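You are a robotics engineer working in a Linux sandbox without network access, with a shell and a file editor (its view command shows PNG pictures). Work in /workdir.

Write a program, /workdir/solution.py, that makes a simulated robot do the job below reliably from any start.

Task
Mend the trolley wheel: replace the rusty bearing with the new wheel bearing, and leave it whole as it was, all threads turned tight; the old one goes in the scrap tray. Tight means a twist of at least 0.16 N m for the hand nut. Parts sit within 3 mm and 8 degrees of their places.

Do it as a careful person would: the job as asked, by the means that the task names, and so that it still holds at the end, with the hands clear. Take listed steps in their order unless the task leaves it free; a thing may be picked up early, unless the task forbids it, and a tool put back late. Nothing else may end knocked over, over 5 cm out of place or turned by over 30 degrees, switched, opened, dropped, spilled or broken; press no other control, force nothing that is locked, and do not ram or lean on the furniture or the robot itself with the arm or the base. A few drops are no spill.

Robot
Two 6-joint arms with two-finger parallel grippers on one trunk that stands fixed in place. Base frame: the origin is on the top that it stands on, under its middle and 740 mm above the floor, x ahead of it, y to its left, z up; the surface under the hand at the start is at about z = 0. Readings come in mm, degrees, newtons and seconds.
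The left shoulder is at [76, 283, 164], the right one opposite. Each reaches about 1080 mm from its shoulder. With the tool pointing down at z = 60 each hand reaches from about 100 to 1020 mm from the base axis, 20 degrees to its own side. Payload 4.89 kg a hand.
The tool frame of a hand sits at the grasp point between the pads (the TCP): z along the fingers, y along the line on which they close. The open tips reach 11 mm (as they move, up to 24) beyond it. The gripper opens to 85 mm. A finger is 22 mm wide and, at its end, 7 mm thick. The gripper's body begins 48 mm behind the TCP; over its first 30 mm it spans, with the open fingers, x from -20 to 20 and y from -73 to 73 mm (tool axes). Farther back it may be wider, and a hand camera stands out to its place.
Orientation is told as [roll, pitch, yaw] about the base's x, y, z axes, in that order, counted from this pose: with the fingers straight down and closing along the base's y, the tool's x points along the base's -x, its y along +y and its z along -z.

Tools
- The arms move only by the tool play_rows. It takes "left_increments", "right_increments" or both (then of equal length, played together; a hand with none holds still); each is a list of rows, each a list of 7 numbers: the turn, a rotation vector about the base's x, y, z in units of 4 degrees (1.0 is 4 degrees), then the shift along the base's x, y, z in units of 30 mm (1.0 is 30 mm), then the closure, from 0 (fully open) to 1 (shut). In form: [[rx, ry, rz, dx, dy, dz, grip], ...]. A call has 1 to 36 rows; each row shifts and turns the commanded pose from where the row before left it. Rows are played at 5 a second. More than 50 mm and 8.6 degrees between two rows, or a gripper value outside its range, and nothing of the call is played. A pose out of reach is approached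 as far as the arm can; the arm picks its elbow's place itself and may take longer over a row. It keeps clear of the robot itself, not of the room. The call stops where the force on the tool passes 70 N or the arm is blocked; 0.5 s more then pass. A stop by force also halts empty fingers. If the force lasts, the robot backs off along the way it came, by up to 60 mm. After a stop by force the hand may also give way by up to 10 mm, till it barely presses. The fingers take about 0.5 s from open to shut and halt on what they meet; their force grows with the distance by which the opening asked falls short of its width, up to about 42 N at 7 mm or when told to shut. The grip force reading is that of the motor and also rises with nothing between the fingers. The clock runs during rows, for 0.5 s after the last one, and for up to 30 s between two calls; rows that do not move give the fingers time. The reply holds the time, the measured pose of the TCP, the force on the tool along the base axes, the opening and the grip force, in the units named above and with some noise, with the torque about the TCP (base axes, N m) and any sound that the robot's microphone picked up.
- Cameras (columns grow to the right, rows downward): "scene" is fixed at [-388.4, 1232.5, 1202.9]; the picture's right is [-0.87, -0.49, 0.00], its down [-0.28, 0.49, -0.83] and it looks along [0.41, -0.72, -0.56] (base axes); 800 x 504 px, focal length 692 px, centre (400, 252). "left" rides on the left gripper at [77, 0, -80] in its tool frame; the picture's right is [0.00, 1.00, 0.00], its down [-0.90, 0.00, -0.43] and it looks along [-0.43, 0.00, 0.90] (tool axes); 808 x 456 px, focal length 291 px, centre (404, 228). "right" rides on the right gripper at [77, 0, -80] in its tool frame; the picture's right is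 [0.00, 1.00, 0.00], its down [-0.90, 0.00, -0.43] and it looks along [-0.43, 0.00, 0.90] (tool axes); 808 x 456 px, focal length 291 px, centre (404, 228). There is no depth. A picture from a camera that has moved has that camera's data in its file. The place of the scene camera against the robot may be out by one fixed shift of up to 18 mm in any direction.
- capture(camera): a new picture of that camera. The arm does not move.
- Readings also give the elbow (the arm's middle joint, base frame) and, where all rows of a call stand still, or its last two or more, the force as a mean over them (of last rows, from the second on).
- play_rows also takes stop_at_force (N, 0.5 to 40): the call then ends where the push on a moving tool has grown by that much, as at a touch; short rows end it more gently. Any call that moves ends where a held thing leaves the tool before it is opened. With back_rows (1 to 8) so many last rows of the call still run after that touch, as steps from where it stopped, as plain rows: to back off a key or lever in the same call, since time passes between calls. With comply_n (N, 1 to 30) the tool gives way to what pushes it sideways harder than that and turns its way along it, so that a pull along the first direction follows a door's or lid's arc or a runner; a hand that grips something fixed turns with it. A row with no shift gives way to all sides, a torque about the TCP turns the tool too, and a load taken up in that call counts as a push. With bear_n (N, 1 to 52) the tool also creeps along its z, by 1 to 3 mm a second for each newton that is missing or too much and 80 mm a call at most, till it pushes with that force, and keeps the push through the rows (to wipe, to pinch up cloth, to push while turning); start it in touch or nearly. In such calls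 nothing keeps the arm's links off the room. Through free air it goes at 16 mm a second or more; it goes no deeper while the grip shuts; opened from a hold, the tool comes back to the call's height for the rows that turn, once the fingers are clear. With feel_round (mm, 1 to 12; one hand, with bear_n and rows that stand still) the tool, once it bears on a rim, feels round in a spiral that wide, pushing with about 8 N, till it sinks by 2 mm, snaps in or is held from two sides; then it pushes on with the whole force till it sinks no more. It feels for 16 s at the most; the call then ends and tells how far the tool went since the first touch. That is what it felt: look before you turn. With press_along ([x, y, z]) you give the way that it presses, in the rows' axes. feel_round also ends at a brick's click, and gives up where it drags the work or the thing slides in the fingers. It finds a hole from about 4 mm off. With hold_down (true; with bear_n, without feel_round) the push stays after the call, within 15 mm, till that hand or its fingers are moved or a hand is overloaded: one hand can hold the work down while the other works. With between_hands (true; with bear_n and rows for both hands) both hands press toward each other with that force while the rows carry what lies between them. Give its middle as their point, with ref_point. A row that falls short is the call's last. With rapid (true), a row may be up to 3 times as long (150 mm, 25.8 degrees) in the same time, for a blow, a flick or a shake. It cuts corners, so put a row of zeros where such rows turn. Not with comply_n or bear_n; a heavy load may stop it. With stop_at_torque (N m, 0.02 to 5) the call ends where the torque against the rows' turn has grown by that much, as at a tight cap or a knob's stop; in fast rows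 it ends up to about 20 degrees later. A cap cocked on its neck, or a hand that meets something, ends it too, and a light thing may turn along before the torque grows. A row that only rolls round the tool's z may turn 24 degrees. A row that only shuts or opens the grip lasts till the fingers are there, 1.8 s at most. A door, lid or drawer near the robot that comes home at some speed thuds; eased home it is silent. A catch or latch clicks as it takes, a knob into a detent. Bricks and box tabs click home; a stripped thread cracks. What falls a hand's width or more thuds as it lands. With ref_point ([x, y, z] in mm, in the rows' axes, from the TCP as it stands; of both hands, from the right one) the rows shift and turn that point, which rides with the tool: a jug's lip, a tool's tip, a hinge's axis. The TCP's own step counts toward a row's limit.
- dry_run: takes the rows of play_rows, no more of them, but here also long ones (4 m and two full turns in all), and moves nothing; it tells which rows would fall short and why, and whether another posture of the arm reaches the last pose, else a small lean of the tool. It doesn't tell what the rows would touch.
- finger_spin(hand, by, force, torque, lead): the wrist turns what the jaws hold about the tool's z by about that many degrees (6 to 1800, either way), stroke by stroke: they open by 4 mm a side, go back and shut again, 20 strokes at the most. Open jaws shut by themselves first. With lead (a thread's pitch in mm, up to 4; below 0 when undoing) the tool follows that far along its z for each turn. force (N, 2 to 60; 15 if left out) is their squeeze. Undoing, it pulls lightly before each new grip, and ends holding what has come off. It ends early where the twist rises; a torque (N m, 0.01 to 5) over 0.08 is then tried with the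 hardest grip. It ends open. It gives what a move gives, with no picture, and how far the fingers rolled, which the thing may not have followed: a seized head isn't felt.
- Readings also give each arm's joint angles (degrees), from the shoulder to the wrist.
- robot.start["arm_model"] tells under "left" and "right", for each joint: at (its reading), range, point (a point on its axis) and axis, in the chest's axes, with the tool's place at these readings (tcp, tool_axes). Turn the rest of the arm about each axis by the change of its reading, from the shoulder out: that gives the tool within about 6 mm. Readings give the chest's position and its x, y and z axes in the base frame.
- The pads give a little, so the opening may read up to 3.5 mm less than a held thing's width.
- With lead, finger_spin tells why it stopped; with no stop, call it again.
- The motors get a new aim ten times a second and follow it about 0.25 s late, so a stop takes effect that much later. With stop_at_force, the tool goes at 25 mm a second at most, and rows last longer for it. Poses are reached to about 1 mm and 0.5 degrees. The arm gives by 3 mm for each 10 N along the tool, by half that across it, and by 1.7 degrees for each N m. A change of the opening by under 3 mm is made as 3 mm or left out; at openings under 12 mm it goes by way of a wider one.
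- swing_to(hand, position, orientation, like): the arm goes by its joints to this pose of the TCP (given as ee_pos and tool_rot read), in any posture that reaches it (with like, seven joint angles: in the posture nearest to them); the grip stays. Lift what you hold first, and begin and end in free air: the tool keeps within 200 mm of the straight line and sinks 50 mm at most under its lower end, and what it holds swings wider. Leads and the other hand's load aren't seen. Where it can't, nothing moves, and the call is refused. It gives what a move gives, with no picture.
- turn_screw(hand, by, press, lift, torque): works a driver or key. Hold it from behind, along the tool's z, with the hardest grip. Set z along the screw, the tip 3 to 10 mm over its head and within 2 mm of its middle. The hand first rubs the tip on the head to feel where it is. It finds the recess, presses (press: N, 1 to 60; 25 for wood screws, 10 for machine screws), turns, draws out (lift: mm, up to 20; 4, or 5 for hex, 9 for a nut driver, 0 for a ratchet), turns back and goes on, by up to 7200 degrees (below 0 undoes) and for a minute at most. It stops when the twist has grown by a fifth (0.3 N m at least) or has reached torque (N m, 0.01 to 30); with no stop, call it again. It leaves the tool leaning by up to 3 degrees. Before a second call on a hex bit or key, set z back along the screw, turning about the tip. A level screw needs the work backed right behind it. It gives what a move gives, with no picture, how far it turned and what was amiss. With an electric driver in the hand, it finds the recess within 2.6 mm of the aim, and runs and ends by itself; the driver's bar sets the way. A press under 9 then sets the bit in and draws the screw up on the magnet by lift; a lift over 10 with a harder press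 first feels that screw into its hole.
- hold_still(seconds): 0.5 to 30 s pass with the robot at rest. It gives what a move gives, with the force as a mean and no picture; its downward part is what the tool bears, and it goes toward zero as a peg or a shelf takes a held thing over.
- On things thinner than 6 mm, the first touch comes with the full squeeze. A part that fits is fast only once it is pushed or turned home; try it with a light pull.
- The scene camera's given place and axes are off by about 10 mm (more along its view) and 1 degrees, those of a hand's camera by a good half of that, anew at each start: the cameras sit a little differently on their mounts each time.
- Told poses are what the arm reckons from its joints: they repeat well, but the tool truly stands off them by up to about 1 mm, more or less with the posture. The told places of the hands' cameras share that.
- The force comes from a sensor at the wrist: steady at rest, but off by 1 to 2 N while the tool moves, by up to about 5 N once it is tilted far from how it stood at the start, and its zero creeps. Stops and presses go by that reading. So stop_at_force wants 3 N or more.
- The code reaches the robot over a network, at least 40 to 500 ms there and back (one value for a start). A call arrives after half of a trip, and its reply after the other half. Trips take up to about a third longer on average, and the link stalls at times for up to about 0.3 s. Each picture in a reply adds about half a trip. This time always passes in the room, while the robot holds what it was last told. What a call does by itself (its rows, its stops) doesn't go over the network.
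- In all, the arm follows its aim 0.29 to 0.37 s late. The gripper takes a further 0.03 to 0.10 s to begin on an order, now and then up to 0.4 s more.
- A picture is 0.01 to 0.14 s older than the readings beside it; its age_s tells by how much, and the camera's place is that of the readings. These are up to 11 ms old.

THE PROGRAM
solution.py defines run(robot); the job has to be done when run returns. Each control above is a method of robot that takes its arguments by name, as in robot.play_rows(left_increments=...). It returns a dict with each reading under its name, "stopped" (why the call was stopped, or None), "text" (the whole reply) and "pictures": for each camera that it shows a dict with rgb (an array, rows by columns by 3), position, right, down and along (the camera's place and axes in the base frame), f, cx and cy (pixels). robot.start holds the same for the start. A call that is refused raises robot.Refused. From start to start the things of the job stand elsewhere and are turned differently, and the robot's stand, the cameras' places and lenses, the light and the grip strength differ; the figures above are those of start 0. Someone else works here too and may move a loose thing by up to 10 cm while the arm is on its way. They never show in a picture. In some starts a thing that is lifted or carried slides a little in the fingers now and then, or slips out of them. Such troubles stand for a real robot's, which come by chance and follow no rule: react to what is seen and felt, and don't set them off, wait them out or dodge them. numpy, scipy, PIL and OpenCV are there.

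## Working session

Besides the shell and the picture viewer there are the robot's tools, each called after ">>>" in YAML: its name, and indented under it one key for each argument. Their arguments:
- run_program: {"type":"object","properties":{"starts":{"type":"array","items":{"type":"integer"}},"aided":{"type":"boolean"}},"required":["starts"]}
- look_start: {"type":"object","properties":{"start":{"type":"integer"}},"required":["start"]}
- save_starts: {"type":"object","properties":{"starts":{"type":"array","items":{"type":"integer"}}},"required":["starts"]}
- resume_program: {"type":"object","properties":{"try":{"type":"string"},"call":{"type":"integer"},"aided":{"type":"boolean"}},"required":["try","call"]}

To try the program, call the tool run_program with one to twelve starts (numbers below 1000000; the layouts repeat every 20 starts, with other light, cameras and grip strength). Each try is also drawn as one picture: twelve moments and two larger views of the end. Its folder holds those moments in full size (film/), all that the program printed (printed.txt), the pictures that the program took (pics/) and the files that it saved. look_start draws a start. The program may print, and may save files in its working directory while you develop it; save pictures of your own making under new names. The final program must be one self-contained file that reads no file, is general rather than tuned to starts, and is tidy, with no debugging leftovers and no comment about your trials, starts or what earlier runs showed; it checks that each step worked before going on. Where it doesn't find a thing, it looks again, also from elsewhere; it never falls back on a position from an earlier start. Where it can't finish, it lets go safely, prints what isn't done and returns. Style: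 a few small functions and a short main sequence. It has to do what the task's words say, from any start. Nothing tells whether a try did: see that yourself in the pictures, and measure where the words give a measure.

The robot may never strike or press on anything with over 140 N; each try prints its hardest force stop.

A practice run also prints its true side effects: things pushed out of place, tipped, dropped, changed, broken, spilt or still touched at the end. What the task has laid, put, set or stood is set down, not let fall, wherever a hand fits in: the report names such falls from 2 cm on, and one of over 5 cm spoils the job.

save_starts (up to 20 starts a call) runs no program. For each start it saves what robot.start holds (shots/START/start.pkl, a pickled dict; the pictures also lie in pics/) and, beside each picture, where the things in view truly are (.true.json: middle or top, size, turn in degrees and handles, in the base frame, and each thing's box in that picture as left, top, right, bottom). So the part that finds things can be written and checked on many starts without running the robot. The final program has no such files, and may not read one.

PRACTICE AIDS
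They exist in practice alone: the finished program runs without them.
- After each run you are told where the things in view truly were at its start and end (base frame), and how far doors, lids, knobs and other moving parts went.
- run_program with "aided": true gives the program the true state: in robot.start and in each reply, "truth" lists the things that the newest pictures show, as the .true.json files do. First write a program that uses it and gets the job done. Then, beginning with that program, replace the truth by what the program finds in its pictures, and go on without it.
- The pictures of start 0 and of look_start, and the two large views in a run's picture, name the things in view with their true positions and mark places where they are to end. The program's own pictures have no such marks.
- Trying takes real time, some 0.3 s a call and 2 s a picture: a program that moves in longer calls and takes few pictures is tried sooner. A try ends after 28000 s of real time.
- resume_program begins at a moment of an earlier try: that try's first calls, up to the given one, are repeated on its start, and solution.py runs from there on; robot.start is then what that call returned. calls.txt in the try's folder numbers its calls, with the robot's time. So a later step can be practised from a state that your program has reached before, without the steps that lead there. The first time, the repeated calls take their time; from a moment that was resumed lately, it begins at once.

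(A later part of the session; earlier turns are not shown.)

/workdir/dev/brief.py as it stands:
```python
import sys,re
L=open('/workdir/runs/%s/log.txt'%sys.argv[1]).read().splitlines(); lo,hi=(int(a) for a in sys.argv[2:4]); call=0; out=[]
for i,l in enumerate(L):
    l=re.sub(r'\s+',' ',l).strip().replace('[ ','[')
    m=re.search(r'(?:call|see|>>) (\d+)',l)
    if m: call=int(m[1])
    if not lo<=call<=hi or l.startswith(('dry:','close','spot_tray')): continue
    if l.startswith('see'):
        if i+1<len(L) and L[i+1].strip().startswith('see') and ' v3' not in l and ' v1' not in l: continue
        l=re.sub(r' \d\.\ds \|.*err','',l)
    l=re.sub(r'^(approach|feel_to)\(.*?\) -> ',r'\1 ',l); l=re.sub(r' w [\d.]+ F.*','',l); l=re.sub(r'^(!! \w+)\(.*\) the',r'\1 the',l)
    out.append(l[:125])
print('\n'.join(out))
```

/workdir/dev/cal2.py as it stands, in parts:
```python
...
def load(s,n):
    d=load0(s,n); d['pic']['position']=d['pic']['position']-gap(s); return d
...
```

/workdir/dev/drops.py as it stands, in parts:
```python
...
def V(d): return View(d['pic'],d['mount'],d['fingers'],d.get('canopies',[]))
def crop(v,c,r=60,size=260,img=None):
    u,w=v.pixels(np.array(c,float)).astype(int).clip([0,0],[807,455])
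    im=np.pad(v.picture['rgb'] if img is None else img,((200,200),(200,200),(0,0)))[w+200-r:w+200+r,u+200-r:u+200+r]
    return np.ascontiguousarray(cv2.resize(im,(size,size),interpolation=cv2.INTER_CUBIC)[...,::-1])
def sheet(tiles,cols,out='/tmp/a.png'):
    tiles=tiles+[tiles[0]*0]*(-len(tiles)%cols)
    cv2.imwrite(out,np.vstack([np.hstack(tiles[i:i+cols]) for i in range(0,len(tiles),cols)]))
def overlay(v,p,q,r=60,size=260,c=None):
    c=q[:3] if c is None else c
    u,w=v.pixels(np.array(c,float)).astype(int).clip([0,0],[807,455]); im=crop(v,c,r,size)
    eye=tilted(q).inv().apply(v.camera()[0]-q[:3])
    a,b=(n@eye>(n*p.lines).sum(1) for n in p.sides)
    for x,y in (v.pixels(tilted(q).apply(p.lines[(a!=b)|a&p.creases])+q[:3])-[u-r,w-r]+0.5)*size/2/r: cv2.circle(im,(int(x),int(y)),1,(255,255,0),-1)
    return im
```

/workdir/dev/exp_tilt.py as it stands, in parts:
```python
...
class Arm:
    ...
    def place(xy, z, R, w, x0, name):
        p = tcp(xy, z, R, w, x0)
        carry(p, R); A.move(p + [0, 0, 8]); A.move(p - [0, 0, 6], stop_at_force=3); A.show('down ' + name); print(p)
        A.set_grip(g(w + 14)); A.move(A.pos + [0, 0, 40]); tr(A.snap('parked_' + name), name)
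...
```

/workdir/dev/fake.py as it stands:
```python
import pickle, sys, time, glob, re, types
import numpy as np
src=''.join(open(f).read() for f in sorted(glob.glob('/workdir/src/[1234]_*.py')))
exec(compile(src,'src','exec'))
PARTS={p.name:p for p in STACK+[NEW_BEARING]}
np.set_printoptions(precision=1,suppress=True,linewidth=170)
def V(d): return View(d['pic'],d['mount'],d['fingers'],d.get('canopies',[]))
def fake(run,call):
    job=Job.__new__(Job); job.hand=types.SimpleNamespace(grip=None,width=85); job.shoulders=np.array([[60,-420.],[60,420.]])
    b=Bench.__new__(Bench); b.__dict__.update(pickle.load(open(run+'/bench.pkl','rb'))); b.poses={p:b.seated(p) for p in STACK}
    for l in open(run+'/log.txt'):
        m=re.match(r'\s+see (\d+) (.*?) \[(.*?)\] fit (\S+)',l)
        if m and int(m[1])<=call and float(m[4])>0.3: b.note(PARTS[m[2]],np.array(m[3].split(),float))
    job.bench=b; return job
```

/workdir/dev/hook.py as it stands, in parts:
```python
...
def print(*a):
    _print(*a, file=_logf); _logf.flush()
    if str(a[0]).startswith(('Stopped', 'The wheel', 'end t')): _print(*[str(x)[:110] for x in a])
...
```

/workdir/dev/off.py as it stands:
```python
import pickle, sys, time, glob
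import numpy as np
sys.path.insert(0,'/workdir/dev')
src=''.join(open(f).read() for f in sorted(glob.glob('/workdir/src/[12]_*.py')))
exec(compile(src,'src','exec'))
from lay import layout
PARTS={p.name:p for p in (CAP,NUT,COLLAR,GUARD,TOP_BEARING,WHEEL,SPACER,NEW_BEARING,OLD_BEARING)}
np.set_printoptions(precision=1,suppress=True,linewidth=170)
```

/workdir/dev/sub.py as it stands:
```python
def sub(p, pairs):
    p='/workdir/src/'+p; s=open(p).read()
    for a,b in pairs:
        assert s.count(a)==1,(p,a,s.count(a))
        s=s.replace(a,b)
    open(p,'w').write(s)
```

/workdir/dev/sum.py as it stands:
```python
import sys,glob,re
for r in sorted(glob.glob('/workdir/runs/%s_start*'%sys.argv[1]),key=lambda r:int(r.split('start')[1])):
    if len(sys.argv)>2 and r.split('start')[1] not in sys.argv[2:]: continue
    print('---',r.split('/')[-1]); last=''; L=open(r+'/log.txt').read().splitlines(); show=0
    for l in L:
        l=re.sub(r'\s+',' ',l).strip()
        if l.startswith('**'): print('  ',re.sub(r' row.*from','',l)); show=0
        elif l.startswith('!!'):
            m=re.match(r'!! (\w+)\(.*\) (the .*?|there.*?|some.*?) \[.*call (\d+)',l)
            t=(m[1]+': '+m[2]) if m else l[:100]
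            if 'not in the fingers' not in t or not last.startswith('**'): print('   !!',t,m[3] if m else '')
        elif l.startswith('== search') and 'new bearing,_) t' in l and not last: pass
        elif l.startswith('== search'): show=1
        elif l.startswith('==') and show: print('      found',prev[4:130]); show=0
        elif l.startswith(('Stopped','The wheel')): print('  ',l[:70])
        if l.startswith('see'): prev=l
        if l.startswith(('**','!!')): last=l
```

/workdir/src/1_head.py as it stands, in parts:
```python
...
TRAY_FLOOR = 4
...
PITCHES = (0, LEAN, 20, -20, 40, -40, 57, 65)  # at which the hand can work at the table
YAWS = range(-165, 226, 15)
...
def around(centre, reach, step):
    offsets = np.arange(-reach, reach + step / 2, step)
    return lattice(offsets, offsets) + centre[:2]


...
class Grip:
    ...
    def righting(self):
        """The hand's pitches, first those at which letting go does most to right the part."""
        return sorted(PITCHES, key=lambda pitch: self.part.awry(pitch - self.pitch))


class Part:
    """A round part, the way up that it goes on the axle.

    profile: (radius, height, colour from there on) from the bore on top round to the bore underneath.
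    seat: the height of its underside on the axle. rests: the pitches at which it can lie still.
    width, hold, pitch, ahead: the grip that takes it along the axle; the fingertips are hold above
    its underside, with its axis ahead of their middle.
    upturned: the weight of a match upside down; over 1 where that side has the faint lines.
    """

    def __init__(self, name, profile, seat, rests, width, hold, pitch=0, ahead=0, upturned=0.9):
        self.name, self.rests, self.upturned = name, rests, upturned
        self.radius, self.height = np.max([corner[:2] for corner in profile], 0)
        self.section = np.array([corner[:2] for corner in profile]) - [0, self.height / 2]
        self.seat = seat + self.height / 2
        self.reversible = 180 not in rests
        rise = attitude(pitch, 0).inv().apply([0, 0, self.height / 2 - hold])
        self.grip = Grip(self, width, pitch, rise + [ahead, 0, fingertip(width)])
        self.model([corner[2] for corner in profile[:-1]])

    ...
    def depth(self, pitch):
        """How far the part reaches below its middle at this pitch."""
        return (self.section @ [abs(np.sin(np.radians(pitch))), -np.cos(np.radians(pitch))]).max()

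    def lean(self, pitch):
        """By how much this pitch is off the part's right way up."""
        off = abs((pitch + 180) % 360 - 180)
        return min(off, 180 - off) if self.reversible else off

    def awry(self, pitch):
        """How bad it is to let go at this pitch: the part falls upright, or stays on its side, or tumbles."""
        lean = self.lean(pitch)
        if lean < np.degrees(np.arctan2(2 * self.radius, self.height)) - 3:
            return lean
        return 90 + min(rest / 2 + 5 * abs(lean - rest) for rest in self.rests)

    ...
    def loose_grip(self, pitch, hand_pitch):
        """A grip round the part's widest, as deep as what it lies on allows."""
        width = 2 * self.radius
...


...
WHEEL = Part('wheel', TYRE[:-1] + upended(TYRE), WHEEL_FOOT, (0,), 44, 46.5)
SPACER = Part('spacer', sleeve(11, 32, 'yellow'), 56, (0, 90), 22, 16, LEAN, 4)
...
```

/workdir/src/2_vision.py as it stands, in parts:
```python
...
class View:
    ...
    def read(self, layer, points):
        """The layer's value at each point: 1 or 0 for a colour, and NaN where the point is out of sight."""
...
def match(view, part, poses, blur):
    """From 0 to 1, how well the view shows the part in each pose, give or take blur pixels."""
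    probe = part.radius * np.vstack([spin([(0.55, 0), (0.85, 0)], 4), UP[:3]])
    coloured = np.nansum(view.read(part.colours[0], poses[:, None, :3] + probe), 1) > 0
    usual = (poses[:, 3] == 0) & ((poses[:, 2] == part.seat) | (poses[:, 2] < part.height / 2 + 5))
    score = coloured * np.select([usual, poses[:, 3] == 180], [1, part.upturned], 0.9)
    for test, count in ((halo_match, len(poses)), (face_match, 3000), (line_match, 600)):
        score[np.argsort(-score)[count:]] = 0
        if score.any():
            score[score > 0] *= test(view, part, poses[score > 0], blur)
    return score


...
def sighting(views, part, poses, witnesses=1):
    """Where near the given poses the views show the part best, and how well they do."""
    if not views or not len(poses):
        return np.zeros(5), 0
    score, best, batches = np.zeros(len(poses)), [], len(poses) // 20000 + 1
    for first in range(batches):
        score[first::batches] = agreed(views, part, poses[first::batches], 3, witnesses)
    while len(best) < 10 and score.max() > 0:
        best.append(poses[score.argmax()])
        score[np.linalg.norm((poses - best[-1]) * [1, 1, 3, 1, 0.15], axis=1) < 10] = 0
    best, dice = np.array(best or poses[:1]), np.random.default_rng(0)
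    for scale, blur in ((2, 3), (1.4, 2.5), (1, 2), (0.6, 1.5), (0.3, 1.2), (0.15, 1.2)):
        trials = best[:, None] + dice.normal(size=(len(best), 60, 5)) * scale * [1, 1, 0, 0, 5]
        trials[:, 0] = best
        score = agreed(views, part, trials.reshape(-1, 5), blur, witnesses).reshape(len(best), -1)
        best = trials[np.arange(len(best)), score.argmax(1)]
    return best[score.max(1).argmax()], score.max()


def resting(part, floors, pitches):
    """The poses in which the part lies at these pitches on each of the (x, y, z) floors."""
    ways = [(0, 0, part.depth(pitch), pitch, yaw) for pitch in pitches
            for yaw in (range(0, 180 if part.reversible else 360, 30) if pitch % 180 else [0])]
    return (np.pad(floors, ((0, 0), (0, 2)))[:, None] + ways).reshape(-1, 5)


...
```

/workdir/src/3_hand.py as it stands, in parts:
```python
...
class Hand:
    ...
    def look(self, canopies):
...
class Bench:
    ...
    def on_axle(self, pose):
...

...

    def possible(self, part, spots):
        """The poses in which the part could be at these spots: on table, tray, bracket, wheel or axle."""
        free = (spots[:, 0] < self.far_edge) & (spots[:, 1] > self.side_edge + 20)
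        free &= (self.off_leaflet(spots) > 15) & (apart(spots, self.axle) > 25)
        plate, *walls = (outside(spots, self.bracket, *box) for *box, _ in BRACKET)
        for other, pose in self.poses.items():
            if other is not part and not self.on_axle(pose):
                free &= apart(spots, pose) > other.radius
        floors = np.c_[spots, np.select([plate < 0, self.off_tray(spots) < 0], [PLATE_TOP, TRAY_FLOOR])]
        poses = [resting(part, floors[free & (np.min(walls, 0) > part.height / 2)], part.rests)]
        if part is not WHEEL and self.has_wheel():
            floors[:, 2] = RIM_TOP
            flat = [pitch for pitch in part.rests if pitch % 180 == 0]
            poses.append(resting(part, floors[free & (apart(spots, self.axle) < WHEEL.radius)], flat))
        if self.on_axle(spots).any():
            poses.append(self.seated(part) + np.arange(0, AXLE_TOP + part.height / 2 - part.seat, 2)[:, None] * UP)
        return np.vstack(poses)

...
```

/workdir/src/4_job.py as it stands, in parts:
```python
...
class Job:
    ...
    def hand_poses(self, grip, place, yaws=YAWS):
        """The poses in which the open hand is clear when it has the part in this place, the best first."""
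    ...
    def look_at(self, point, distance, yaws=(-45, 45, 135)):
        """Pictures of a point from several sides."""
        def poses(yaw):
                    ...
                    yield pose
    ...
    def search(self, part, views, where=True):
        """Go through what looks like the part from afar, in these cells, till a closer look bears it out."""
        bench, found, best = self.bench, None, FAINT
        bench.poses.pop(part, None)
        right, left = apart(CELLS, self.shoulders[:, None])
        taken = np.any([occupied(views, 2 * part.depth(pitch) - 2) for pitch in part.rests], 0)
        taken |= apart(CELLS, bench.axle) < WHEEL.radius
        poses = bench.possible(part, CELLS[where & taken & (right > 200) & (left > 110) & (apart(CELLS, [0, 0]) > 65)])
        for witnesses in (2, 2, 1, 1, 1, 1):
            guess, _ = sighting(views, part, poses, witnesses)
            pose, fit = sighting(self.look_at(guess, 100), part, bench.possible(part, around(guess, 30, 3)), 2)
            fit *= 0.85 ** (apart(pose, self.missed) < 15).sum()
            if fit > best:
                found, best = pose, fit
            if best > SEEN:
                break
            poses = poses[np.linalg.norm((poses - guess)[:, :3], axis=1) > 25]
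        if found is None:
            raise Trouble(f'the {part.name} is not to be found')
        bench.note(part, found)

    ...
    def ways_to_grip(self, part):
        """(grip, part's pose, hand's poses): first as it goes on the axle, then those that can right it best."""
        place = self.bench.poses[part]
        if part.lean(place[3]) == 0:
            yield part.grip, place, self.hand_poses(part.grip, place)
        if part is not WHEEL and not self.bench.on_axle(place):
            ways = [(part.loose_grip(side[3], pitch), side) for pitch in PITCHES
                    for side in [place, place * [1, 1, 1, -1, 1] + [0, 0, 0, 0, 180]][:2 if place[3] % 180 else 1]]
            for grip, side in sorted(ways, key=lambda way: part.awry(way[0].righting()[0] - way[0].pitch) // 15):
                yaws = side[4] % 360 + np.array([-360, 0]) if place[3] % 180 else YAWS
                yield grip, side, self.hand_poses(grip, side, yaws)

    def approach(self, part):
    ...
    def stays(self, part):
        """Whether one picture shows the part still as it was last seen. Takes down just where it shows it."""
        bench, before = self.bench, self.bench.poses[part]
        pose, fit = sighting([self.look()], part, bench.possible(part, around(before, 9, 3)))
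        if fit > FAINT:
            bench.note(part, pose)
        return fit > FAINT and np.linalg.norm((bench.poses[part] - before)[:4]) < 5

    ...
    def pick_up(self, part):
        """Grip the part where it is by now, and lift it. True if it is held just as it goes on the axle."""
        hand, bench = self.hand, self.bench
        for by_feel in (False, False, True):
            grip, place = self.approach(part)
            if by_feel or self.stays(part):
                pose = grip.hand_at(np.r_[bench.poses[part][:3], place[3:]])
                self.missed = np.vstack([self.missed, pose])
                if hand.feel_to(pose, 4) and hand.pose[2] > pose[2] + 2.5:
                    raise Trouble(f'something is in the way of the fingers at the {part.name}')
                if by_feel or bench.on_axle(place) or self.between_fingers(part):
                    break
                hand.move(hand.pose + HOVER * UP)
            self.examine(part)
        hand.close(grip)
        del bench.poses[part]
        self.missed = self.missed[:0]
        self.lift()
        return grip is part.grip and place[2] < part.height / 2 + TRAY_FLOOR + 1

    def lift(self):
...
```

```bash
cd /workdir; python3 dev/sum.py 031; grep -h "moved\|slip\|thud" runs/031_start43/log.txt | head; python3 dev/brief.py 031_start43 215 340 | head -60
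```

```text
--- 031_start43
      found 278 spacer [349.1 -6.9 16. 0. 0.5] fit 0.71 v3 0.4s | spacer tube err [1.1 0.1 0. ] tilt 0
   !! move: the wheel is not in the fingers 305
      found 389 wheel [256.5 85.5 72. 0. 21.9] fit 0.10 v3 0.8s | spacer tube err [2.5 3.5 0. ] tilt 0
   !! search: the wheel is not to be found 463
      found 463 wheel [ 354.5 -132.5 27. 0. 6.6] fit 0.29 v3 0.9s | spoked wheel err [ 0.5 -0.5 -7. ] tilt 19
   !! search: the wheel is not to be found 545
      found 545 wheel [ 360.7 -137.9 27. 0. 16.5] fit 0.28 v3 0.9s | spoked wheel err [ 6.7 -5.9 -7. ] tilt 19
   !! search: the wheel is not to be found 630
      found 630 wheel [ 362.4 -137.4 27. 0. 9.5] fit 0.28 v3 0.9s | spoked wheel err [ 8.4 -5.4 -7. ] tilt 19
   !! search: the wheel is not to be found 714
      found 714 wheel [260.2 96.3 33. 0. -12.8] fit 0.11 v3 0.7s | thread guard err [ 6.2 14.3 1. ] tilt 180
   !! search: the wheel is not to be found 798
      found 798 wheel [ 360.1 -137.4 27. 0. 0.7] fit 0.28 v3 0.8s | spoked wheel err [ 6.1 -5.4 -7. ] tilt 19
   !! search: the wheel is not to be found 880
      found 880 wheel [ 354.2 -130.5 27. 0. 20.1] fit 0.29 v3 0.8s | spoked wheel err [ 0.2 1.5 -7. ] tilt 19
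   !! search: the wheel is not to be found 967
      found 967 wheel [260.7 103.1 33. 0. -11.9] fit 0.08 v3 0.8s | thread guard err [ 6.7 21.1 1. ] tilt 180
   !! search: the wheel is not to be found 1048
      found 1048 wheel [ 359.9 -137.3 27. 0. 28.6] fit 0.30 v3 0.8s | spoked wheel err [ 5.9 -5.3 -7. ] tilt 19
   !! search: the wheel is not to be found 1133
   Stopped, as the wheel is not to be found. Not done: refit the wheel, r
--- 031_start44
      found 253 new bearing [101.4 29.5 9.5 0. 36.2] fit 0.61 v1 0.0s | wheel bearing err [-0.6 -0.5 -0.5] tilt 0
   ** DROP wheel [ 423.6 -319.9 83.2 0.1 0. ]
      found 326 wheel [ 423. -320.3 27. 0. 11.8] fit 0.58 v3 1.0s | spoked wheel err [-0. -0.3 0. ] tilt 0
   The wheel is mended and the rusty bearing is in the scrap tray.
--- 031_start45
   ** DROP upper bearing [179.9 -20.1 105.1 0.1 0.2]
      found 303 upper bearing [190.5 -49.8 9.5 180. -0.1] fit 0.58 v3 0.6s | wheel bearing err [-0.5 0.2 -0.5] tilt 0
      found 339 upper bearing [196.1 -86.2 9.5 0. 3.8] fit 0.75 v3 0.6s | wheel bearing err [-0.9 0.8 -0.5] tilt 180
   ** DROP hand nut [ 316.3 -124. 94.7 0. -0.1]
      found 434 hand nut [ 323.4 -133.2 7.5 180. -2.6] fit 0.71 v3 0.5s | hand nut err [ 0.4 0.8 -0.5] tilt 180
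      found 525 hand nut [ 317.5 -125.4 19.7 90. -30.1] fit 0.38 v3 0.5s | hand nut err [0.5 0.6 0.7] tilt 90
      found 561 hand nut [ 306.1 -115.4 7.5 0. 3.1] fit 0.64 v3 0.5s | hand nut err [ 0.1 0.6 -0.5] tilt 0
   The wheel is mended and the rusty bearing is in the scrap tray.
--- 031_start46
   ** DROP hub cap [254. -19.1 198.8 0.1 -0.1]
      found 86 hub cap [334.4 398.6 10.2 0. -0.6] fit 0.74 v3 0.3s | hub cap err [ 0.4 -0.4 0.2] tilt 0
   ** DROP spacer [253.7 -29.1 210.2 -33.1 90. ]
      found 266 spacer [244.7 -57. 22. 0. 19.5] fit 0.61 v3 0.4s | spacer tube err [-0.3 -1. 0. ] tilt 0
   ** DROP upper bearing [ 495.9 -371.4 51.1 -0.1 -0.2]
      found 411 upper bearing [ 494.7 -374.9 9.5 0. -5. ] fit 0.72 v3 0.6s | wheel bearing err [-0.3 0.1 -0.5] tilt 180
   The wheel is mended and the rusty bearing is in the scrap tray.
--- 031_start49
   ** DROP spacer [ 439.2 -370.6 53.2 -32.9 90.1]
      found 269 spacer [ 572.9 -329.8 11. 90. 12.7] fit 0.58 v3 0.4s | spacer tube err [0.9 0.2 0. ] tilt 90
      found 306 spacer [ 439.9 -360.3 16. 0. -0.6] fit 0.68 v3 0.4s | spacer tube err [-0.1 -0.3 0. ] tilt 0
   The wheel is mended and the rusty bearing is in the scrap tray.
--- 031_start50
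   ** DROP rusty bearing [ 199.1 -173.8 199.4 0.3 -0.1]
      found 240 rusty bearing [ 175.1 -174.5 13.5 0. 8.3] fit 0.67 v3 0.6s | rusty bearing err [ 0.1 -0.5 -0.5] tilt 0
   ** DROP axle collar [295.8 219.8 40.6 -0.3 30.2]
      found 396 axle collar [295.3 231.9 4.5 0. 2.8] fit 0.63 v3 0.3s | axle collar err [-0.7 -0.1 -0.5] tilt 0
   The wheel is mended and the rusty bearing is in the scrap tray.
--- 031_start54
   ** DROP rusty bearing [253.3 75.3 208.9 -32.9 89.6]
      found 230 rusty bearing [204.7 -79.7 13.5 0. -4.8] fit 0.74 v3 0.7s | rusty bearing err [-0.3 0.3 -0.5] tilt 0
   ** DROP wheel [ 400. -208. 83.2 -0.1 0.3]
      found 336 wheel [ 419.6 -199.5 27. 0. 4.6] fit 0.58 v3 0.9s
   ** DROP upper bearing [ 523.7 -163.9 50.8 0.4 0.1]
      found 401 upper bearing [ 523.2 -163.5 9.5 0. 5.3] fit 0.76 v3 0.5s | wheel bearing err [ 0.2 -0.5 -0.5] tilt 180
   The wheel is mended and the rusty bearing is in the scrap tray.
--- 031_start57
   The wheel is mended and the rusty bearing is in the scrap tray.
== put_on() t 381.7 call 216
feel_to True [254.4 75.1 183.1 -32.9 90. ]
feel_to True [254.6 74.7 73.9 -33.1 90.1]
see 225 new bearing [254.4 81.9 46.5 0. 6. ] fit 0.44 v1 [0.4 -0.1 -0.5] tilt 0
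== pick_up(spacer) t 407.3 call 225
approach ('grip-33', True, array([346.4, -16.8, 103.5, -32.7, 75. ]))
see 230 spacer [348.8 -8.1 16. 0. -1.7] fit 0.77 v1 [0.8 -1.1 0. ] tilt 0
feel_to False [346. -17.1 38.4 -33.2 74.9]
see 232 spacer [347.8 -13.8 16. 0. 2.7] fit 0.36 v1 [-0.2 -6.8 0. ] tilt 0
== search(spacer,_,_) t 431.6 call 243
see 252 spacer [348.5 -6.7 16. 0. -14.3] fit 0.72 v3 [0.5 0.3 0. ] tilt 0
approach ('grip-33', True, array([340.4, -11.7, 103.1, -33.2, 30.2]))
see 256 spacer [348.4 -7. 16. 0. 19. ] fit 0.76 v1 [0.4 0. 0. ] tilt 0
feel_to False [340.2 -11.8 38.1 -32.7 29.6]
see 258 spacer [342.3 -10.6 16. 0. 13.4] fit 0.24 v1 [-5.7 -3.6 0. ] tilt 0
== search(spacer,_,_) t 470.1 call 269
see 278 spacer [349.1 -6.9 16. 0. 0.5] fit 0.71 v3 [1.1 0.1 0. ] tilt 0
approach ('grip-33', True, array([353.5, -15.2, 103.9, -33.1, 119.8]))
feel_to False [354.1 -15.5 38.8 -33.1 120.2]
feel_to False [354.1 -15.6 53.5 -33.2 119.9]
== put_on() t 494.9 call 284
feel_to True [255.1 72.4 162.2 -33.1 90.1]
>> 289 the right tool went since the first touch: [-0.1, 0.2, -0.3]
>> 289 stopped in row 5 (right hand): it sank and bears again, or is held from two sides; the commanded pose is now the measu
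feel_to True [254.7 72.5 94.7 -33.3 89.6]
see 293 spacer [254.6 82.8 72. 0. 9. ] fit 0.57 v1 [0.6 0.8 0. ] tilt 0
== pick_up(wheel) t 522.8 call 293
approach ('grip0', True, array([399. , -244.5, 133.2, 0.1, 0. ]))
see 298 wheel [399. -244.6 27. 0. 5.9] fit 0.58 v1 [0. -0.6 0. ] tilt 0
feel_to False [399.1 -244.4 68.2 0.1 0. ]
see 300 wheel [398.6 -244.5 27. 0. 17.2] fit 0.51 v1 [-0.4 -0.5 0. ] tilt 0
feel_to False [399.3 -244.2 83.6 0.1 0.1]
== put_on() t 536.3 call 302
>> 305 stopped in row 7 (right hand): the held thing left the tool; the commanded pose is now the measured one
!! move the wheel is not in the fingers [320.8 -69.1 137.4 -0.1 0. ] 33.9 call 305
== recover(wheel,1) t 540.0 call 305
feel_to False [320.4 -69.3 202.9 -0.1 0.1]
== search(wheel,_) t 571.6 call 331
see 340 wheel [360.3 -136.9 27. 0. -42.2] fit 0.29 v3 [6.3 -4.9 -7. ] tilt 19
```

View /workdir/runs/031_start43/film.png

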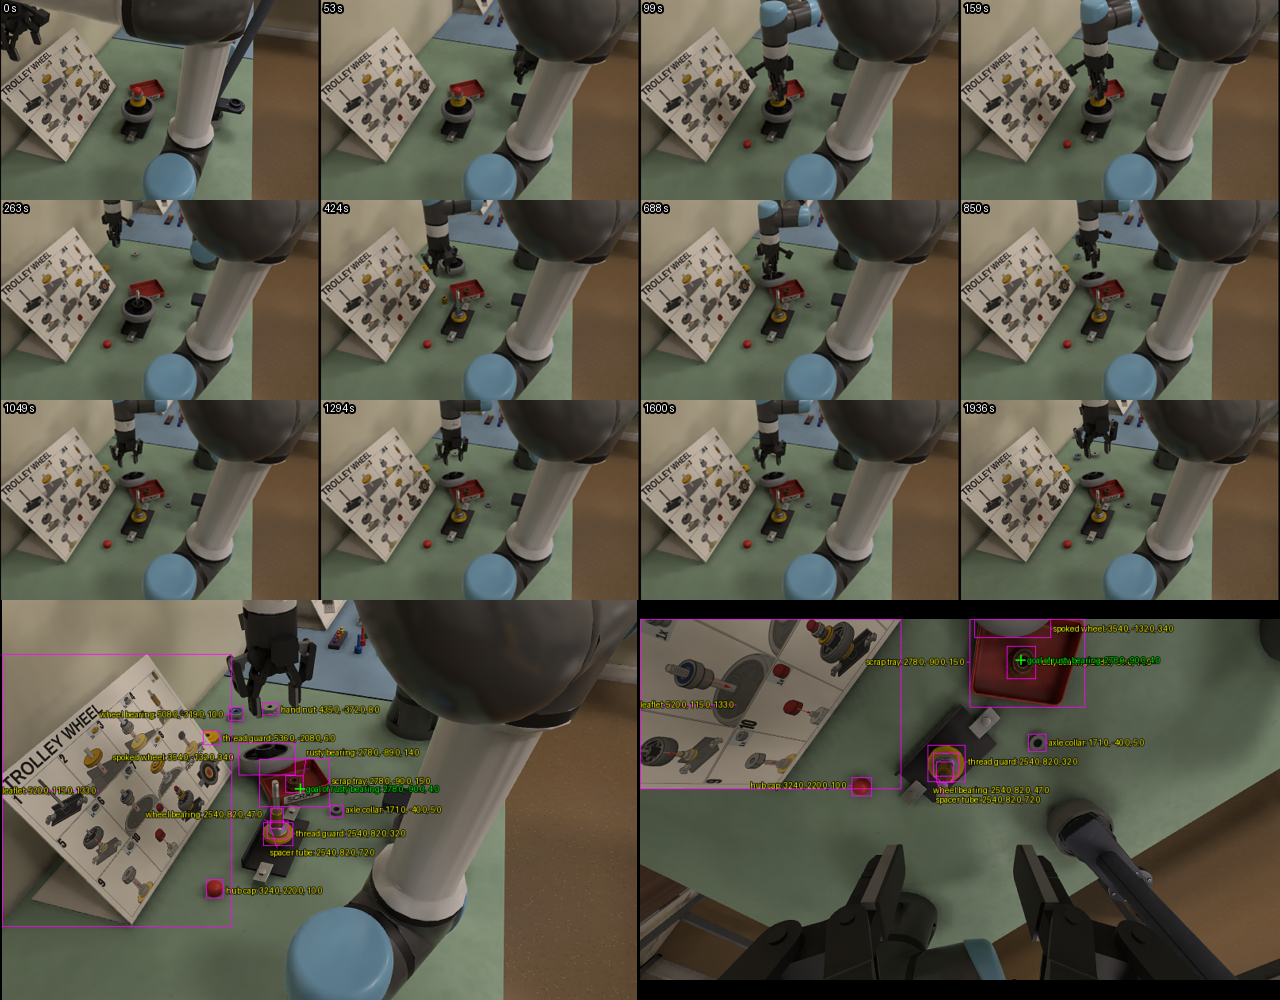

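```bash
cd /workdir; cat > /tmp/n14.py <<'E'
import glob,re,collections,numpy as np,sys
for pat in sys.argv[1:]:
    D=collections.defaultdict(list)
    for f in sorted(glob.glob('/workdir/runs/%s_start*/log.txt'%pat)):
        L=[l for l in open(f) if 'dry:' not in l]
        for i,l in enumerate(L):
            m=re.match(r'\s+see (\d+) (.*?) \[(.*?)\] fit (\S+) v1.*err \[(.*?)\]',l)
            if m:
                kind='between' if 'feel_to' in L[i-1] and 'False' in L[i-1] and 'see' in L[i-2] else 'hover' if 'approach' in L[i-1] else 'after'
                z=float(m[3].split()[2]); e=np.array(m[5].split(),float)
                D[m[2],kind,'axle' if z>40 else 'table'].append((float(m[4]),np.hypot(*e[:2])))
    print(pat)
    for k in sorted(D):
        a=np.array(D[k]); print('  %-38s n=%2d fit min %.2f med %.2f  err med %.1f max %.1f'%(' '.join(k),len(a),a[:,0].min(),np.median(a[:,0]),np.median(a[:,1]),a[:,1].max()))
E
python3 /tmp/n14.py 031; python3 /tmp/n14.py 024 | grep between
cat > /tmp/n15.py <<'E'
exec(open('/workdir/dev/drops.py').read())
exec(open('/workdir/dev/fake.py').read())
tiles=[]
for n,p,q in ((232,SPACER,[348,-7,16,0,0]),(258,SPACER,[348,-7,16,0,0]),(230,SPACER,[348,-7,16,0,0])):
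    d=pickle.load(open('/workdir/runs/031_start43/v%04d.pkl'%n,'rb')); v=V(d); q=np.array(q,float)
    print([round(float(t(v,p,q[None],1.2)[0]),2) for t in (halo_match,face_match,line_match)])
    tiles+=[overlay(v,p,q,130,390),crop(v,q[:3],130,390,(np.dstack([v.hidden,v.roofed,v.layers['yellow']])*255).astype(np.uint8))]
sheet(tiles,4)
E
python3 /tmp/n15.py
```

```text
031
  axle collar after axle                 n= 7 fit min 0.54 med 0.58  err med 0.9 max 1.5
  axle collar after table                n= 9 fit min 0.61 med 0.67  err med 0.7 max 1.1
  axle collar between table              n= 7 fit min 0.59 med 0.62  err med 1.0 max 1.3
  axle collar hover axle                 n= 8 fit min 0.52 med 0.56  err med 0.8 max 1.6
  axle collar hover table                n= 8 fit min 0.62 med 0.67  err med 0.7 max 1.1
  hand nut after axle                    n= 7 fit min 0.39 med 0.43  err med 0.8 max 1.6
  hand nut after table                   n=11 fit min 0.42 med 0.64  err med 0.7 max 4.0
  hand nut between table                 n= 9 fit min 0.30 med 0.62  err med 0.6 max 2.2
  hand nut hover axle                    n= 8 fit min 0.42 med 0.45  err med 0.6 max 1.6
  hand nut hover table                   n=10 fit min 0.35 med 0.61  err med 0.7 max 2.3
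  hub cap after axle                     n= 7 fit min 0.70 med 0.74  err med 0.6 max 1.1
  hub cap after table                    n= 9 fit min 0.71 med 0.74  err med 0.4 max 0.9
  hub cap between table                  n= 7 fit min 0.69 med 0.72  err med 0.6 max 0.8
  hub cap hover axle                     n= 8 fit min 0.71 med 0.76  err med 0.6 max 0.9
  hub cap hover table                    n= 8 fit min 0.71 med 0.74  err med 0.3 max 1.3
  new bearing after axle                 n= 7 fit min 0.43 med 0.44  err med 0.6 max 1.8
  new bearing after table                n= 9 fit min 0.49 med 0.72  err med 0.9 max 5.7
  new bearing between table              n= 6 fit min 0.50 med 0.60  err med 0.9 max 1.8
  new bearing hover table                n= 6 fit min 0.62 med 0.70  err med 0.7 max 1.0
  rusty bearing after table              n= 7 fit min 0.58 med 0.67  err med 0.8 max 1.2
  rusty bearing between table            n= 1 fit min 0.58 med 0.58  err med 0.0 max 0.0
  rusty bearing hover axle               n= 7 fit min 0.43 med 0.47  err med 0.5 max 2.0
  rusty bearing hover table              n= 2 fit min 0.63 med 0.67  err med 0.3 max 0.4
  spacer after axle                      n= 7 fit min 0.52 med 0.54  err med 0.8 max 1.2
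  spacer after table                     n= 7 fit min 0.55 med 0.73  err med 1.1 max 4.1
  spacer between table                   n=10 fit min 0.24 med 0.56  err med 1.8 max 6.8
  spacer hover axle                      n= 7 fit min 0.56 med 0.59  err med 1.5 max 2.6
  spacer hover table                     n= 9 fit min 0.57 med 0.71  err med 1.2 max 1.7
  thread guard after axle                n= 7 fit min 0.57 med 0.60  err med 0.9 max 1.5
  thread guard after table               n= 9 fit min 0.70 med 0.72  err med 0.6 max 1.4
  thread guard between table             n= 6 fit min 0.62 med 0.67  err med 0.6 max 1.3
  thread guard hover axle                n= 8 fit min 0.58 med 0.59  err med 1.0 max 1.8
  thread guard hover table               n= 7 fit min 0.71 med 0.73  err med 0.8 max 1.1
  upper bearing after axle               n= 7 fit min 0.56 med 0.57  err med 1.1 max 1.2
  upper bearing after table              n= 7 fit min 0.21 med 0.73  err med 0.7 max 8.8
  upper bearing between table            n= 7 fit min 0.53 med 0.73  err med 0.5 max 1.4
  upper bearing hover axle               n= 8 fit min 0.57 med 0.59  err med 0.6 max 1.2
  upper bearing hover table              n= 8 fit min 0.58 med 0.72  err med 0.5 max 1.1
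  wheel after axle                       n= 5 fit min 0.52 med 0.54  err med 0.7 max 1.0
  wheel after table                      n= 7 fit min 0.57 med 0.59  err med 0.5 max 0.7
  wheel between table                    n= 9 fit min 0.24 med 0.52  err med 0.8 max 13.8
  wheel hover axle                       n= 6 fit min 0.52 med 0.56  err med 0.2 max 0.8
  wheel hover table                      n= 9 fit min 0.29 med 0.58  err med 0.6 max 10.5
  axle collar between axle               n= 2 fit min 0.15 med 0.15  err med 1.4 max 1.4
  axle collar between table              n=13 fit min 0.10 med 0.61  err med 1.1 max 1.9
  hand nut between table                 n=12 fit min 0.00 med 0.66  err med 0.8 max 74.5
  hub cap between table                  n=12 fit min 0.46 med 0.66  err med 1.1 max 5.4
  new bearing between table              n=10 fit min 0.48 med 0.57  err med 1.4 max 2.2
  rusty bearing between table            n= 1 fit min 0.51 med 0.51  err med 0.3 max 0.3
  spacer between table                   n= 9 fit min 0.37 med 0.64  err med 2.3 max 4.2
  thread guard between table             n= 9 fit min 0.63 med 0.65  err med 0.6 max 1.3
  upper bearing between table            n= 5 fit min 0.68 med 0.71  err med 0.6 max 1.2
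  wheel between table                    n=13 fit min 0.01 med 0.54  err med 0.9 max 89.7
[1.0, 0.39, 0.45]
[1.0, 0.26, 0.47]
[1.0, 0.97, 0.58]
```

View /tmp/a.png

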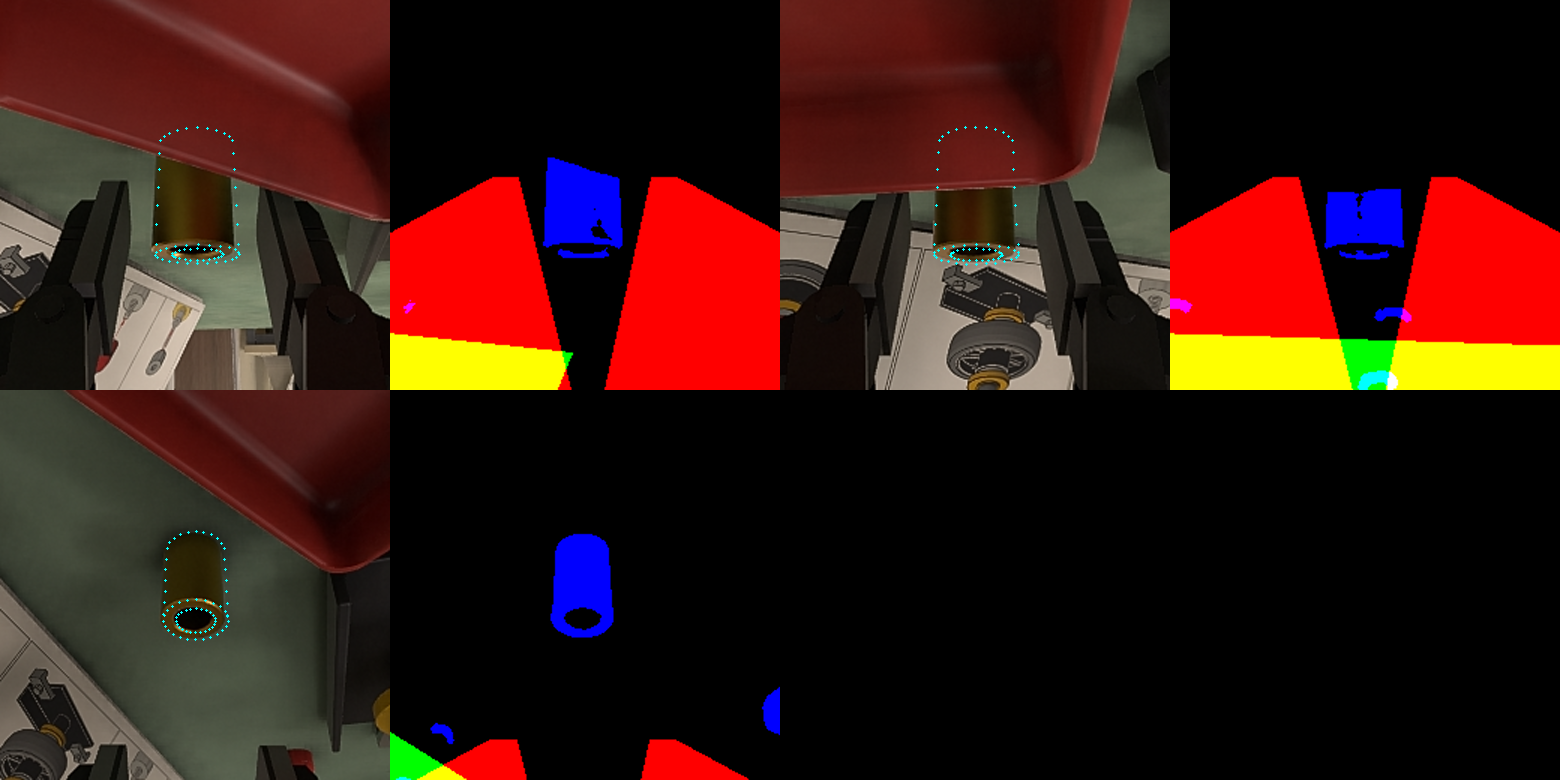

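```bash
cd /workdir; python3 - <<'E'
exec(open('dev/sub.py').read())
sub('1_head.py',[("""    seat: the height of its underside on the axle. rests: the pitches at which it can lie still.
""","""    seat: the height of its underside on the axle.
    rests: the pitches at which it can lie still; a broad part may also be propped up by something.
"""),
("""        self.reversible = 180 not in rests
""","""        self.reversible = 180 not in rests
        self.propped = tuple(abs(pitch - tilt) for pitch in rests for tilt in (12, 28, 44) if self.radius > 25)
""")])
sub('2_vision.py',[("""    score = coloured * np.select([usual, poses[:, 3] == 180], [1, part.upturned], 0.9)
""","""    score = coloured * np.select([usual, poses[:, 3] == 180, np.isin(poses[:, 3], part.rests)],
                                 [1, part.upturned, 0.9], 0.8)
"""),
("""    for scale, blur in ((2, 3), (1.4, 2.5), (1, 2), (0.6, 1.5), (0.3, 1.2), (0.15, 1.2)):
        trials = best[:, None] + dice.normal(size=(len(best), 60, 5)) * scale * [1, 1, 0, 0, 5]
""","""    spread = np.where(np.isin(best[:, None, 3:4], part.rests), [1, 1, 0, 0, 5], [1, 1, 1.5, 2, 5])
    for scale, blur in ((2, 3), (1.4, 2.5), (1, 2), (0.6, 1.5), (0.3, 1.2), (0.15, 1.2)):
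        trials = best[:, None] + dice.normal(size=(len(best), 60, 5)) * scale * spread
"""),
("""    ways = [(0, 0, part.depth(pitch), pitch, yaw) for pitch in pitches
            for yaw in (range(0, 180 if part.reversible else 360, 30) if pitch % 180 else [0])]
""","""    ways = [(0, 0, part.depth(pitch), pitch, yaw)
            for pitch in pitches for yaw in range(0, 360, 30 if pitch % 180 else 360)]
""")])
sub('3_hand.py',[("def possible(self, part, spots):","def possible(self, part, spots, propped=False):"),
("(np.min(walls, 0) > part.height / 2)], part.rests)]","(np.min(walls, 0) > 6)], part.rests + part.propped * propped)]")])
sub('4_job.py',[("""            pose, fit = sighting(self.look_at(guess, 100), part, bench.possible(part, around(guess, 30, 3)), 2)
""","""            close = bench.possible(part, around(guess, 30, 3), propped=True)
            pose, fit = sighting(self.look_at(guess, 100), part, close, 2)
"""),
("""        pose, fit = sighting([self.look()], part, bench.possible(part, around(before, 9, 3)))
""","""        pose, fit = sighting([self.look()], part, np.vstack([before, bench.possible(part, around(before, 9, 3))]))
"""),
("""        if part.lean(place[3]) == 0:
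            yield part.grip, place, self.hand_poses(part.grip, place)
        if part is not WHEEL and not self.bench.on_axle(place):
            ways = [(part.loose_grip(side[3], pitch), side) for pitch in PITCHES
                    for side in [place, place * [1, 1, 1, -1, 1] + [0, 0, 0, 0, 180]][:2 if place[3] % 180 else 1]]
            for grip, side in sorted(ways, key=lambda way: part.awry(way[0].righting()[0] - way[0].pitch) // 15):
                yaws = side[4] % 360 + np.array([-360, 0]) if place[3] % 180 else YAWS
                yield grip, side, self.hand_poses(grip, side, yaws)
""","""        sides = [place, place * [1, 1, 1, -1, 1] + [0, 0, 0, 0, 180]] if place[3] % 180 else [place]
        ways = [(part.grip, side) for side in sides if part.lean(side[3]) < 55]
        if part is not WHEEL and not self.bench.on_axle(place):
            ways += sorted(((part.loose_grip(side[3], pitch), side) for pitch in PITCHES for side in sides),
                           key=lambda way: part.awry(way[0].righting()[0] - way[0].pitch) // 15)
        for grip, side in ways:
            yield grip, side, self.hand_poses(grip, side, side[4] % 360 + [-360, 0] if place[3] % 180 else YAWS)
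"""),
("""        return grip is part.grip and place[2] < part.height / 2 + TRAY_FLOOR + 1
""","""        return grip is part.grip and place[3] == 0 and place[2] < part.height / 2 + TRAY_FLOOR + 1
""")])
E
cat > /tmp/n16.py <<'E'
exec(open('/workdir/dev/drops.py').read())
exec(open('/workdir/dev/fake.py').read())
TRUE={'wheel':'spoked wheel','thread guard':'thread guard'}
from multiprocessing import Pool
def ev():
    for run in sorted(glob.glob('/workdir/runs/031_start*')+glob.glob('/workdir/runs/024_start*')+glob.glob('/workdir/runs/030_start1')):
        k=0
        for n,name,pose,fit in re.findall(r'see (\d+) (wheel|thread guard) \[([^]]*)\] fit ([\d.]+) v3',open(run+'/log.txt').read()):
            k+=1
            if k<7: yield run,int(n),name,np.array(pose.split(),float),fit
def one(e):
    run,n,name,g,fit=e; p=PARTS[name]
    ds=[pickle.load(open(f,'rb')) for f in [f for f in sorted(glob.glob(run+'/v*.pkl')) if int(f[-8:-4])<=n][-3:]]
    vs=[V(d) for d in ds]; b=fake(run,n).bench; b.poses.pop(p,None); t0=time.time()
    q,f=sighting(vs,p,b.possible(p,around(g+2,30,3),True),2)
    o=min([o for d in ds for o in d['truth'] if o['name']==TRUE[name]],key=lambda o:np.linalg.norm(o['centre']-q[:3]),default=None)
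    return '%s %d %s was %s now %.2f %s err %s tilt %s %.0fs'%(run[-11:],n,name,fit,f,q[3:],o and q[:3]-o['centre'],o and o['tilt'],time.time()-t0)
for l in Pool(2).imap(one,list(ev())): print(l)
E
python3 /tmp/n16.py
```

```text
024_start21 171 thread guard was 0.70 now 0.71 [  0.  -13.1] err [ 0.4  0.8 -0.5] tilt 0 2s
024_start21 218 thread guard was 0.70 now 0.71 [0.  9.5] err [ 0.8  0.4 -0.5] tilt 0 2s
024_start21 292 wheel was 0.57 now 0.57 [ 0.  13.4] err [-0.4  0.7  0. ] tilt 0 3s
024_start24 467 wheel was 0.44 now 0.45 [0.  2.4] err [ 0.1 -0.2  0. ] tilt 0 3s
024_start24 525 wheel was 0.59 now 0.59 [ 0.  16.7] err [0.6 0.8 0. ] tilt 0 3s
024_start25 210 wheel was 0.53 now 0.54 [  0.  -24.8] err [-0.4  0.3  0. ] tilt 0 3s
024_start27 229 thread guard was 0.69 now 0.69 [180.   -8.7] err [-0.7 -0.1 -3.5] tilt 7 2s
024_start27 290 thread guard was 0.70 now 0.69 [0.  8.6] err [ 0.4 -0.9 -3.5] tilt 7 2s
024_start27 349 thread guard was 0.69 now 0.69 [180.  -19.5] err [-0.6  0.  -3.5] tilt 7 2s
024_start27 410 thread guard was 0.69 now 0.70 [180.   -4.9] err [-0.6 -0.2 -3.5] tilt 7 2s
024_start27 471 thread guard was 0.70 now 0.70 [180.    9.4] err [-0.3 -0.  -3.5] tilt 7 2s
024_start29 199 wheel was 0.61 now 0.60 [ 0.  13.8] err [-0.8 -0.   0. ] tilt 0 3s
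024_start29 343 wheel was 0.62 now 0.62 [0.  4.7] err [-0.2  0.1  0. ] tilt 0 2s
024_start29 494 wheel was 0.63 now 0.62 [ 0.  -0.3] err [0.2 0.3 0. ] tilt 0 3s
024_start29 641 wheel was 0.63 now 0.63 [ 0.  -9.7] err [-0.2  0.2  0. ] tilt 0 3s
024_start29 789 wheel was 0.61 now 0.61 [ 0.  19.2] err [0.3 0.3 0. ] tilt 0 2s
024_start33 599 wheel was 0.60 now 0.61 [0.  2.8] err [-0.3 -0.1  0. ] tilt 0 3s
/030_start1 175 thread guard was 0.62 now 0.62 [180.    1.1] err [-1.4 -0.  -0.5] tilt 180 2s
/030_start1 430 thread guard was 0.70 now 0.71 [ 0.  -8.3] err [-1.4  0.7 -0.5] tilt 0 2s
031_start43 340 wheel was 0.29 now 0.30 [ 16.1 287.8] err [ 4.   1.  -3.3] tilt 19 3s
031_start43 349 wheel was 0.29 now 0.40 [ 19.4 303.7] err [ 1.   1.1 -2.7] tilt 19 3s
031_start43 359 wheel was 0.28 now 0.28 [0.  7.8] err [ 6.1 -5.  -7. ] tilt 19 3s
031_start43 368 wheel was 0.27 now 0.43 [ 17.2 317.9] err [-0.1 -1.4 -0.3] tilt 19 3s
031_start43 377 wheel was 0.09 now 0.12 [54.9  8.8] err [-102.9  235.6   27. ] tilt 19 3s
031_start43 389 wheel was 0.10 now 0.14 [58.9  7.4] err [-91.5 194.3  22.2] tilt 19 3s
031_start44 326 wheel was 0.58 now 0.59 [0. 5.] err [-0.1 -0.4  0. ] tilt 0 3s
031_start54 336 wheel was 0.58 now 0.58 [0.  4.7] err None tilt None 3s
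```

```bash
cd /workdir; cat > /tmp/n17.py <<'E'
exec(open('/workdir/dev/drops.py').read())
exec(open('/workdir/dev/fake.py').read())
run='/workdir/runs/031_start43'; p=WHEEL; tiles=[]
for n in (340,349,359,368):
    ds=[pickle.load(open(f,'rb')) for f in [f for f in sorted(glob.glob(run+'/v*.pkl')) if int(f[-8:-4])<=n][-3:]]
    vs=[V(d) for d in ds]; b=fake(run,n).bench; b.poses.pop(p,None)
    q=np.array([354,-132,34,19,315.])
    for i in range(3): q,f=sighting(vs,p,q[None],2)
    print(n,q,round(f,2),[[round(float(t(v,p,q[None],1.2)[0]),2) for t in (halo_match,face_match,line_match)] for v in vs])
    if n==340: tiles+=[overlay(v,p,q,160,500) for v in vs]
    for tilts in ((12,28,44),(10,20,30,42)):
        p.propped=tilts; P=b.possible(p,around(q+[6,-5,0,0,0],30,3),True)
        r,f=sighting(vs,p,P,2); r2,f2=sighting(vs,p,r[None],2); r3,f3=sighting(vs,p,P[P[:,3]>0],2); print('   ',tilts,r,round(f,2),r2,round(f2,2),r3,round(f3,2))
sheet(tiles,3)
E
python3 /tmp/n17.py
```

```text
340 [ 354.1 -132.4   34.1   17.1  313.2] 0.46 [[0.91, 1.0, 0.64], [0.91, 0.99, 0.63], [0.74, 1.0, 0.44]]
    (12, 28, 44) [ 353.3 -131.8   33.2   20.5  314.6] 0.43 [ 354.  -132.    34.    18.2  309.7] 0.46 [ 354.3 -132.4   33.5   17.6  312.5] 0.47
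    (10, 20, 30, 42) [ 353.8 -132.    34.5   18.5  311. ] 0.45 [ 354.2 -132.1   33.5   18.1  312.3] 0.46 [ 353.5 -132.5   33.8   18.5  315.9] 0.46
349 [ 354.  -132.2   33.7   18.   310.4] 0.46 [[0.91, 1.0, 0.64], [0.91, 0.99, 0.62], [0.74, 1.0, 0.51]]
    (12, 28, 44) [ 352.7 -132.4   32.6   20.6  320.4] 0.4 [ 354.  -132.1   33.    18.   310.4] 0.45 [ 355.  -131.5   31.4   18.7  303.8] 0.41
    (10, 20, 30, 42) [ 353.6 -132.2   33.9   18.6  313.8] 0.45 [ 354.  -132.1   33.7   17.7  309.2] 0.46 [ 353.5 -132.6   32.8   18.   -43.2] 0.44
359 [ 354.4 -132.2   33.5   17.6  309.2] 0.49 [[0.91, 0.99, 0.67], [0.91, 1.0, 0.67], [0.78, 1.0, 0.6]]
    (12, 28, 44) [ 358.2 -130.2   31.3   17.5  282.1] 0.31 [ 354.4 -132.2   33.4   18.1  309.2] 0.48 [ 354.4 -132.8   32.7   16.9  313.7] 0.47
    (10, 20, 30, 42) [ 353.2 -130.3   35.3   24.4  303.3] 0.34 [ 354.2 -132.4   33.5   17.8  311.5] 0.49 [ 354.4 -132.7   32.9   17.3  313.7] 0.48
368 [ 354.1 -132.6   33.6   17.4  311.3] 0.45 [[0.87, 0.97, 0.62], [0.91, 0.98, 0.66], [0.82, 1.0, 0.54]]
    (12, 28, 44) [ 354.5 -134.3   32.4   13.6  323.7] 0.33 [ 353.3 -132.9   33.7   18.2  318.5] 0.43 [ 353.8 -132.8   33.1   17.9  316. ] 0.43
    (10, 20, 30, 42) [ 354.5 -131.7   32.9   18.6  307.3] 0.42 [ 354.  -132.5   33.4   18.   311.1] 0.44 [ 354.2 -133.1   33.2   17.2  314.7] 0.44
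```

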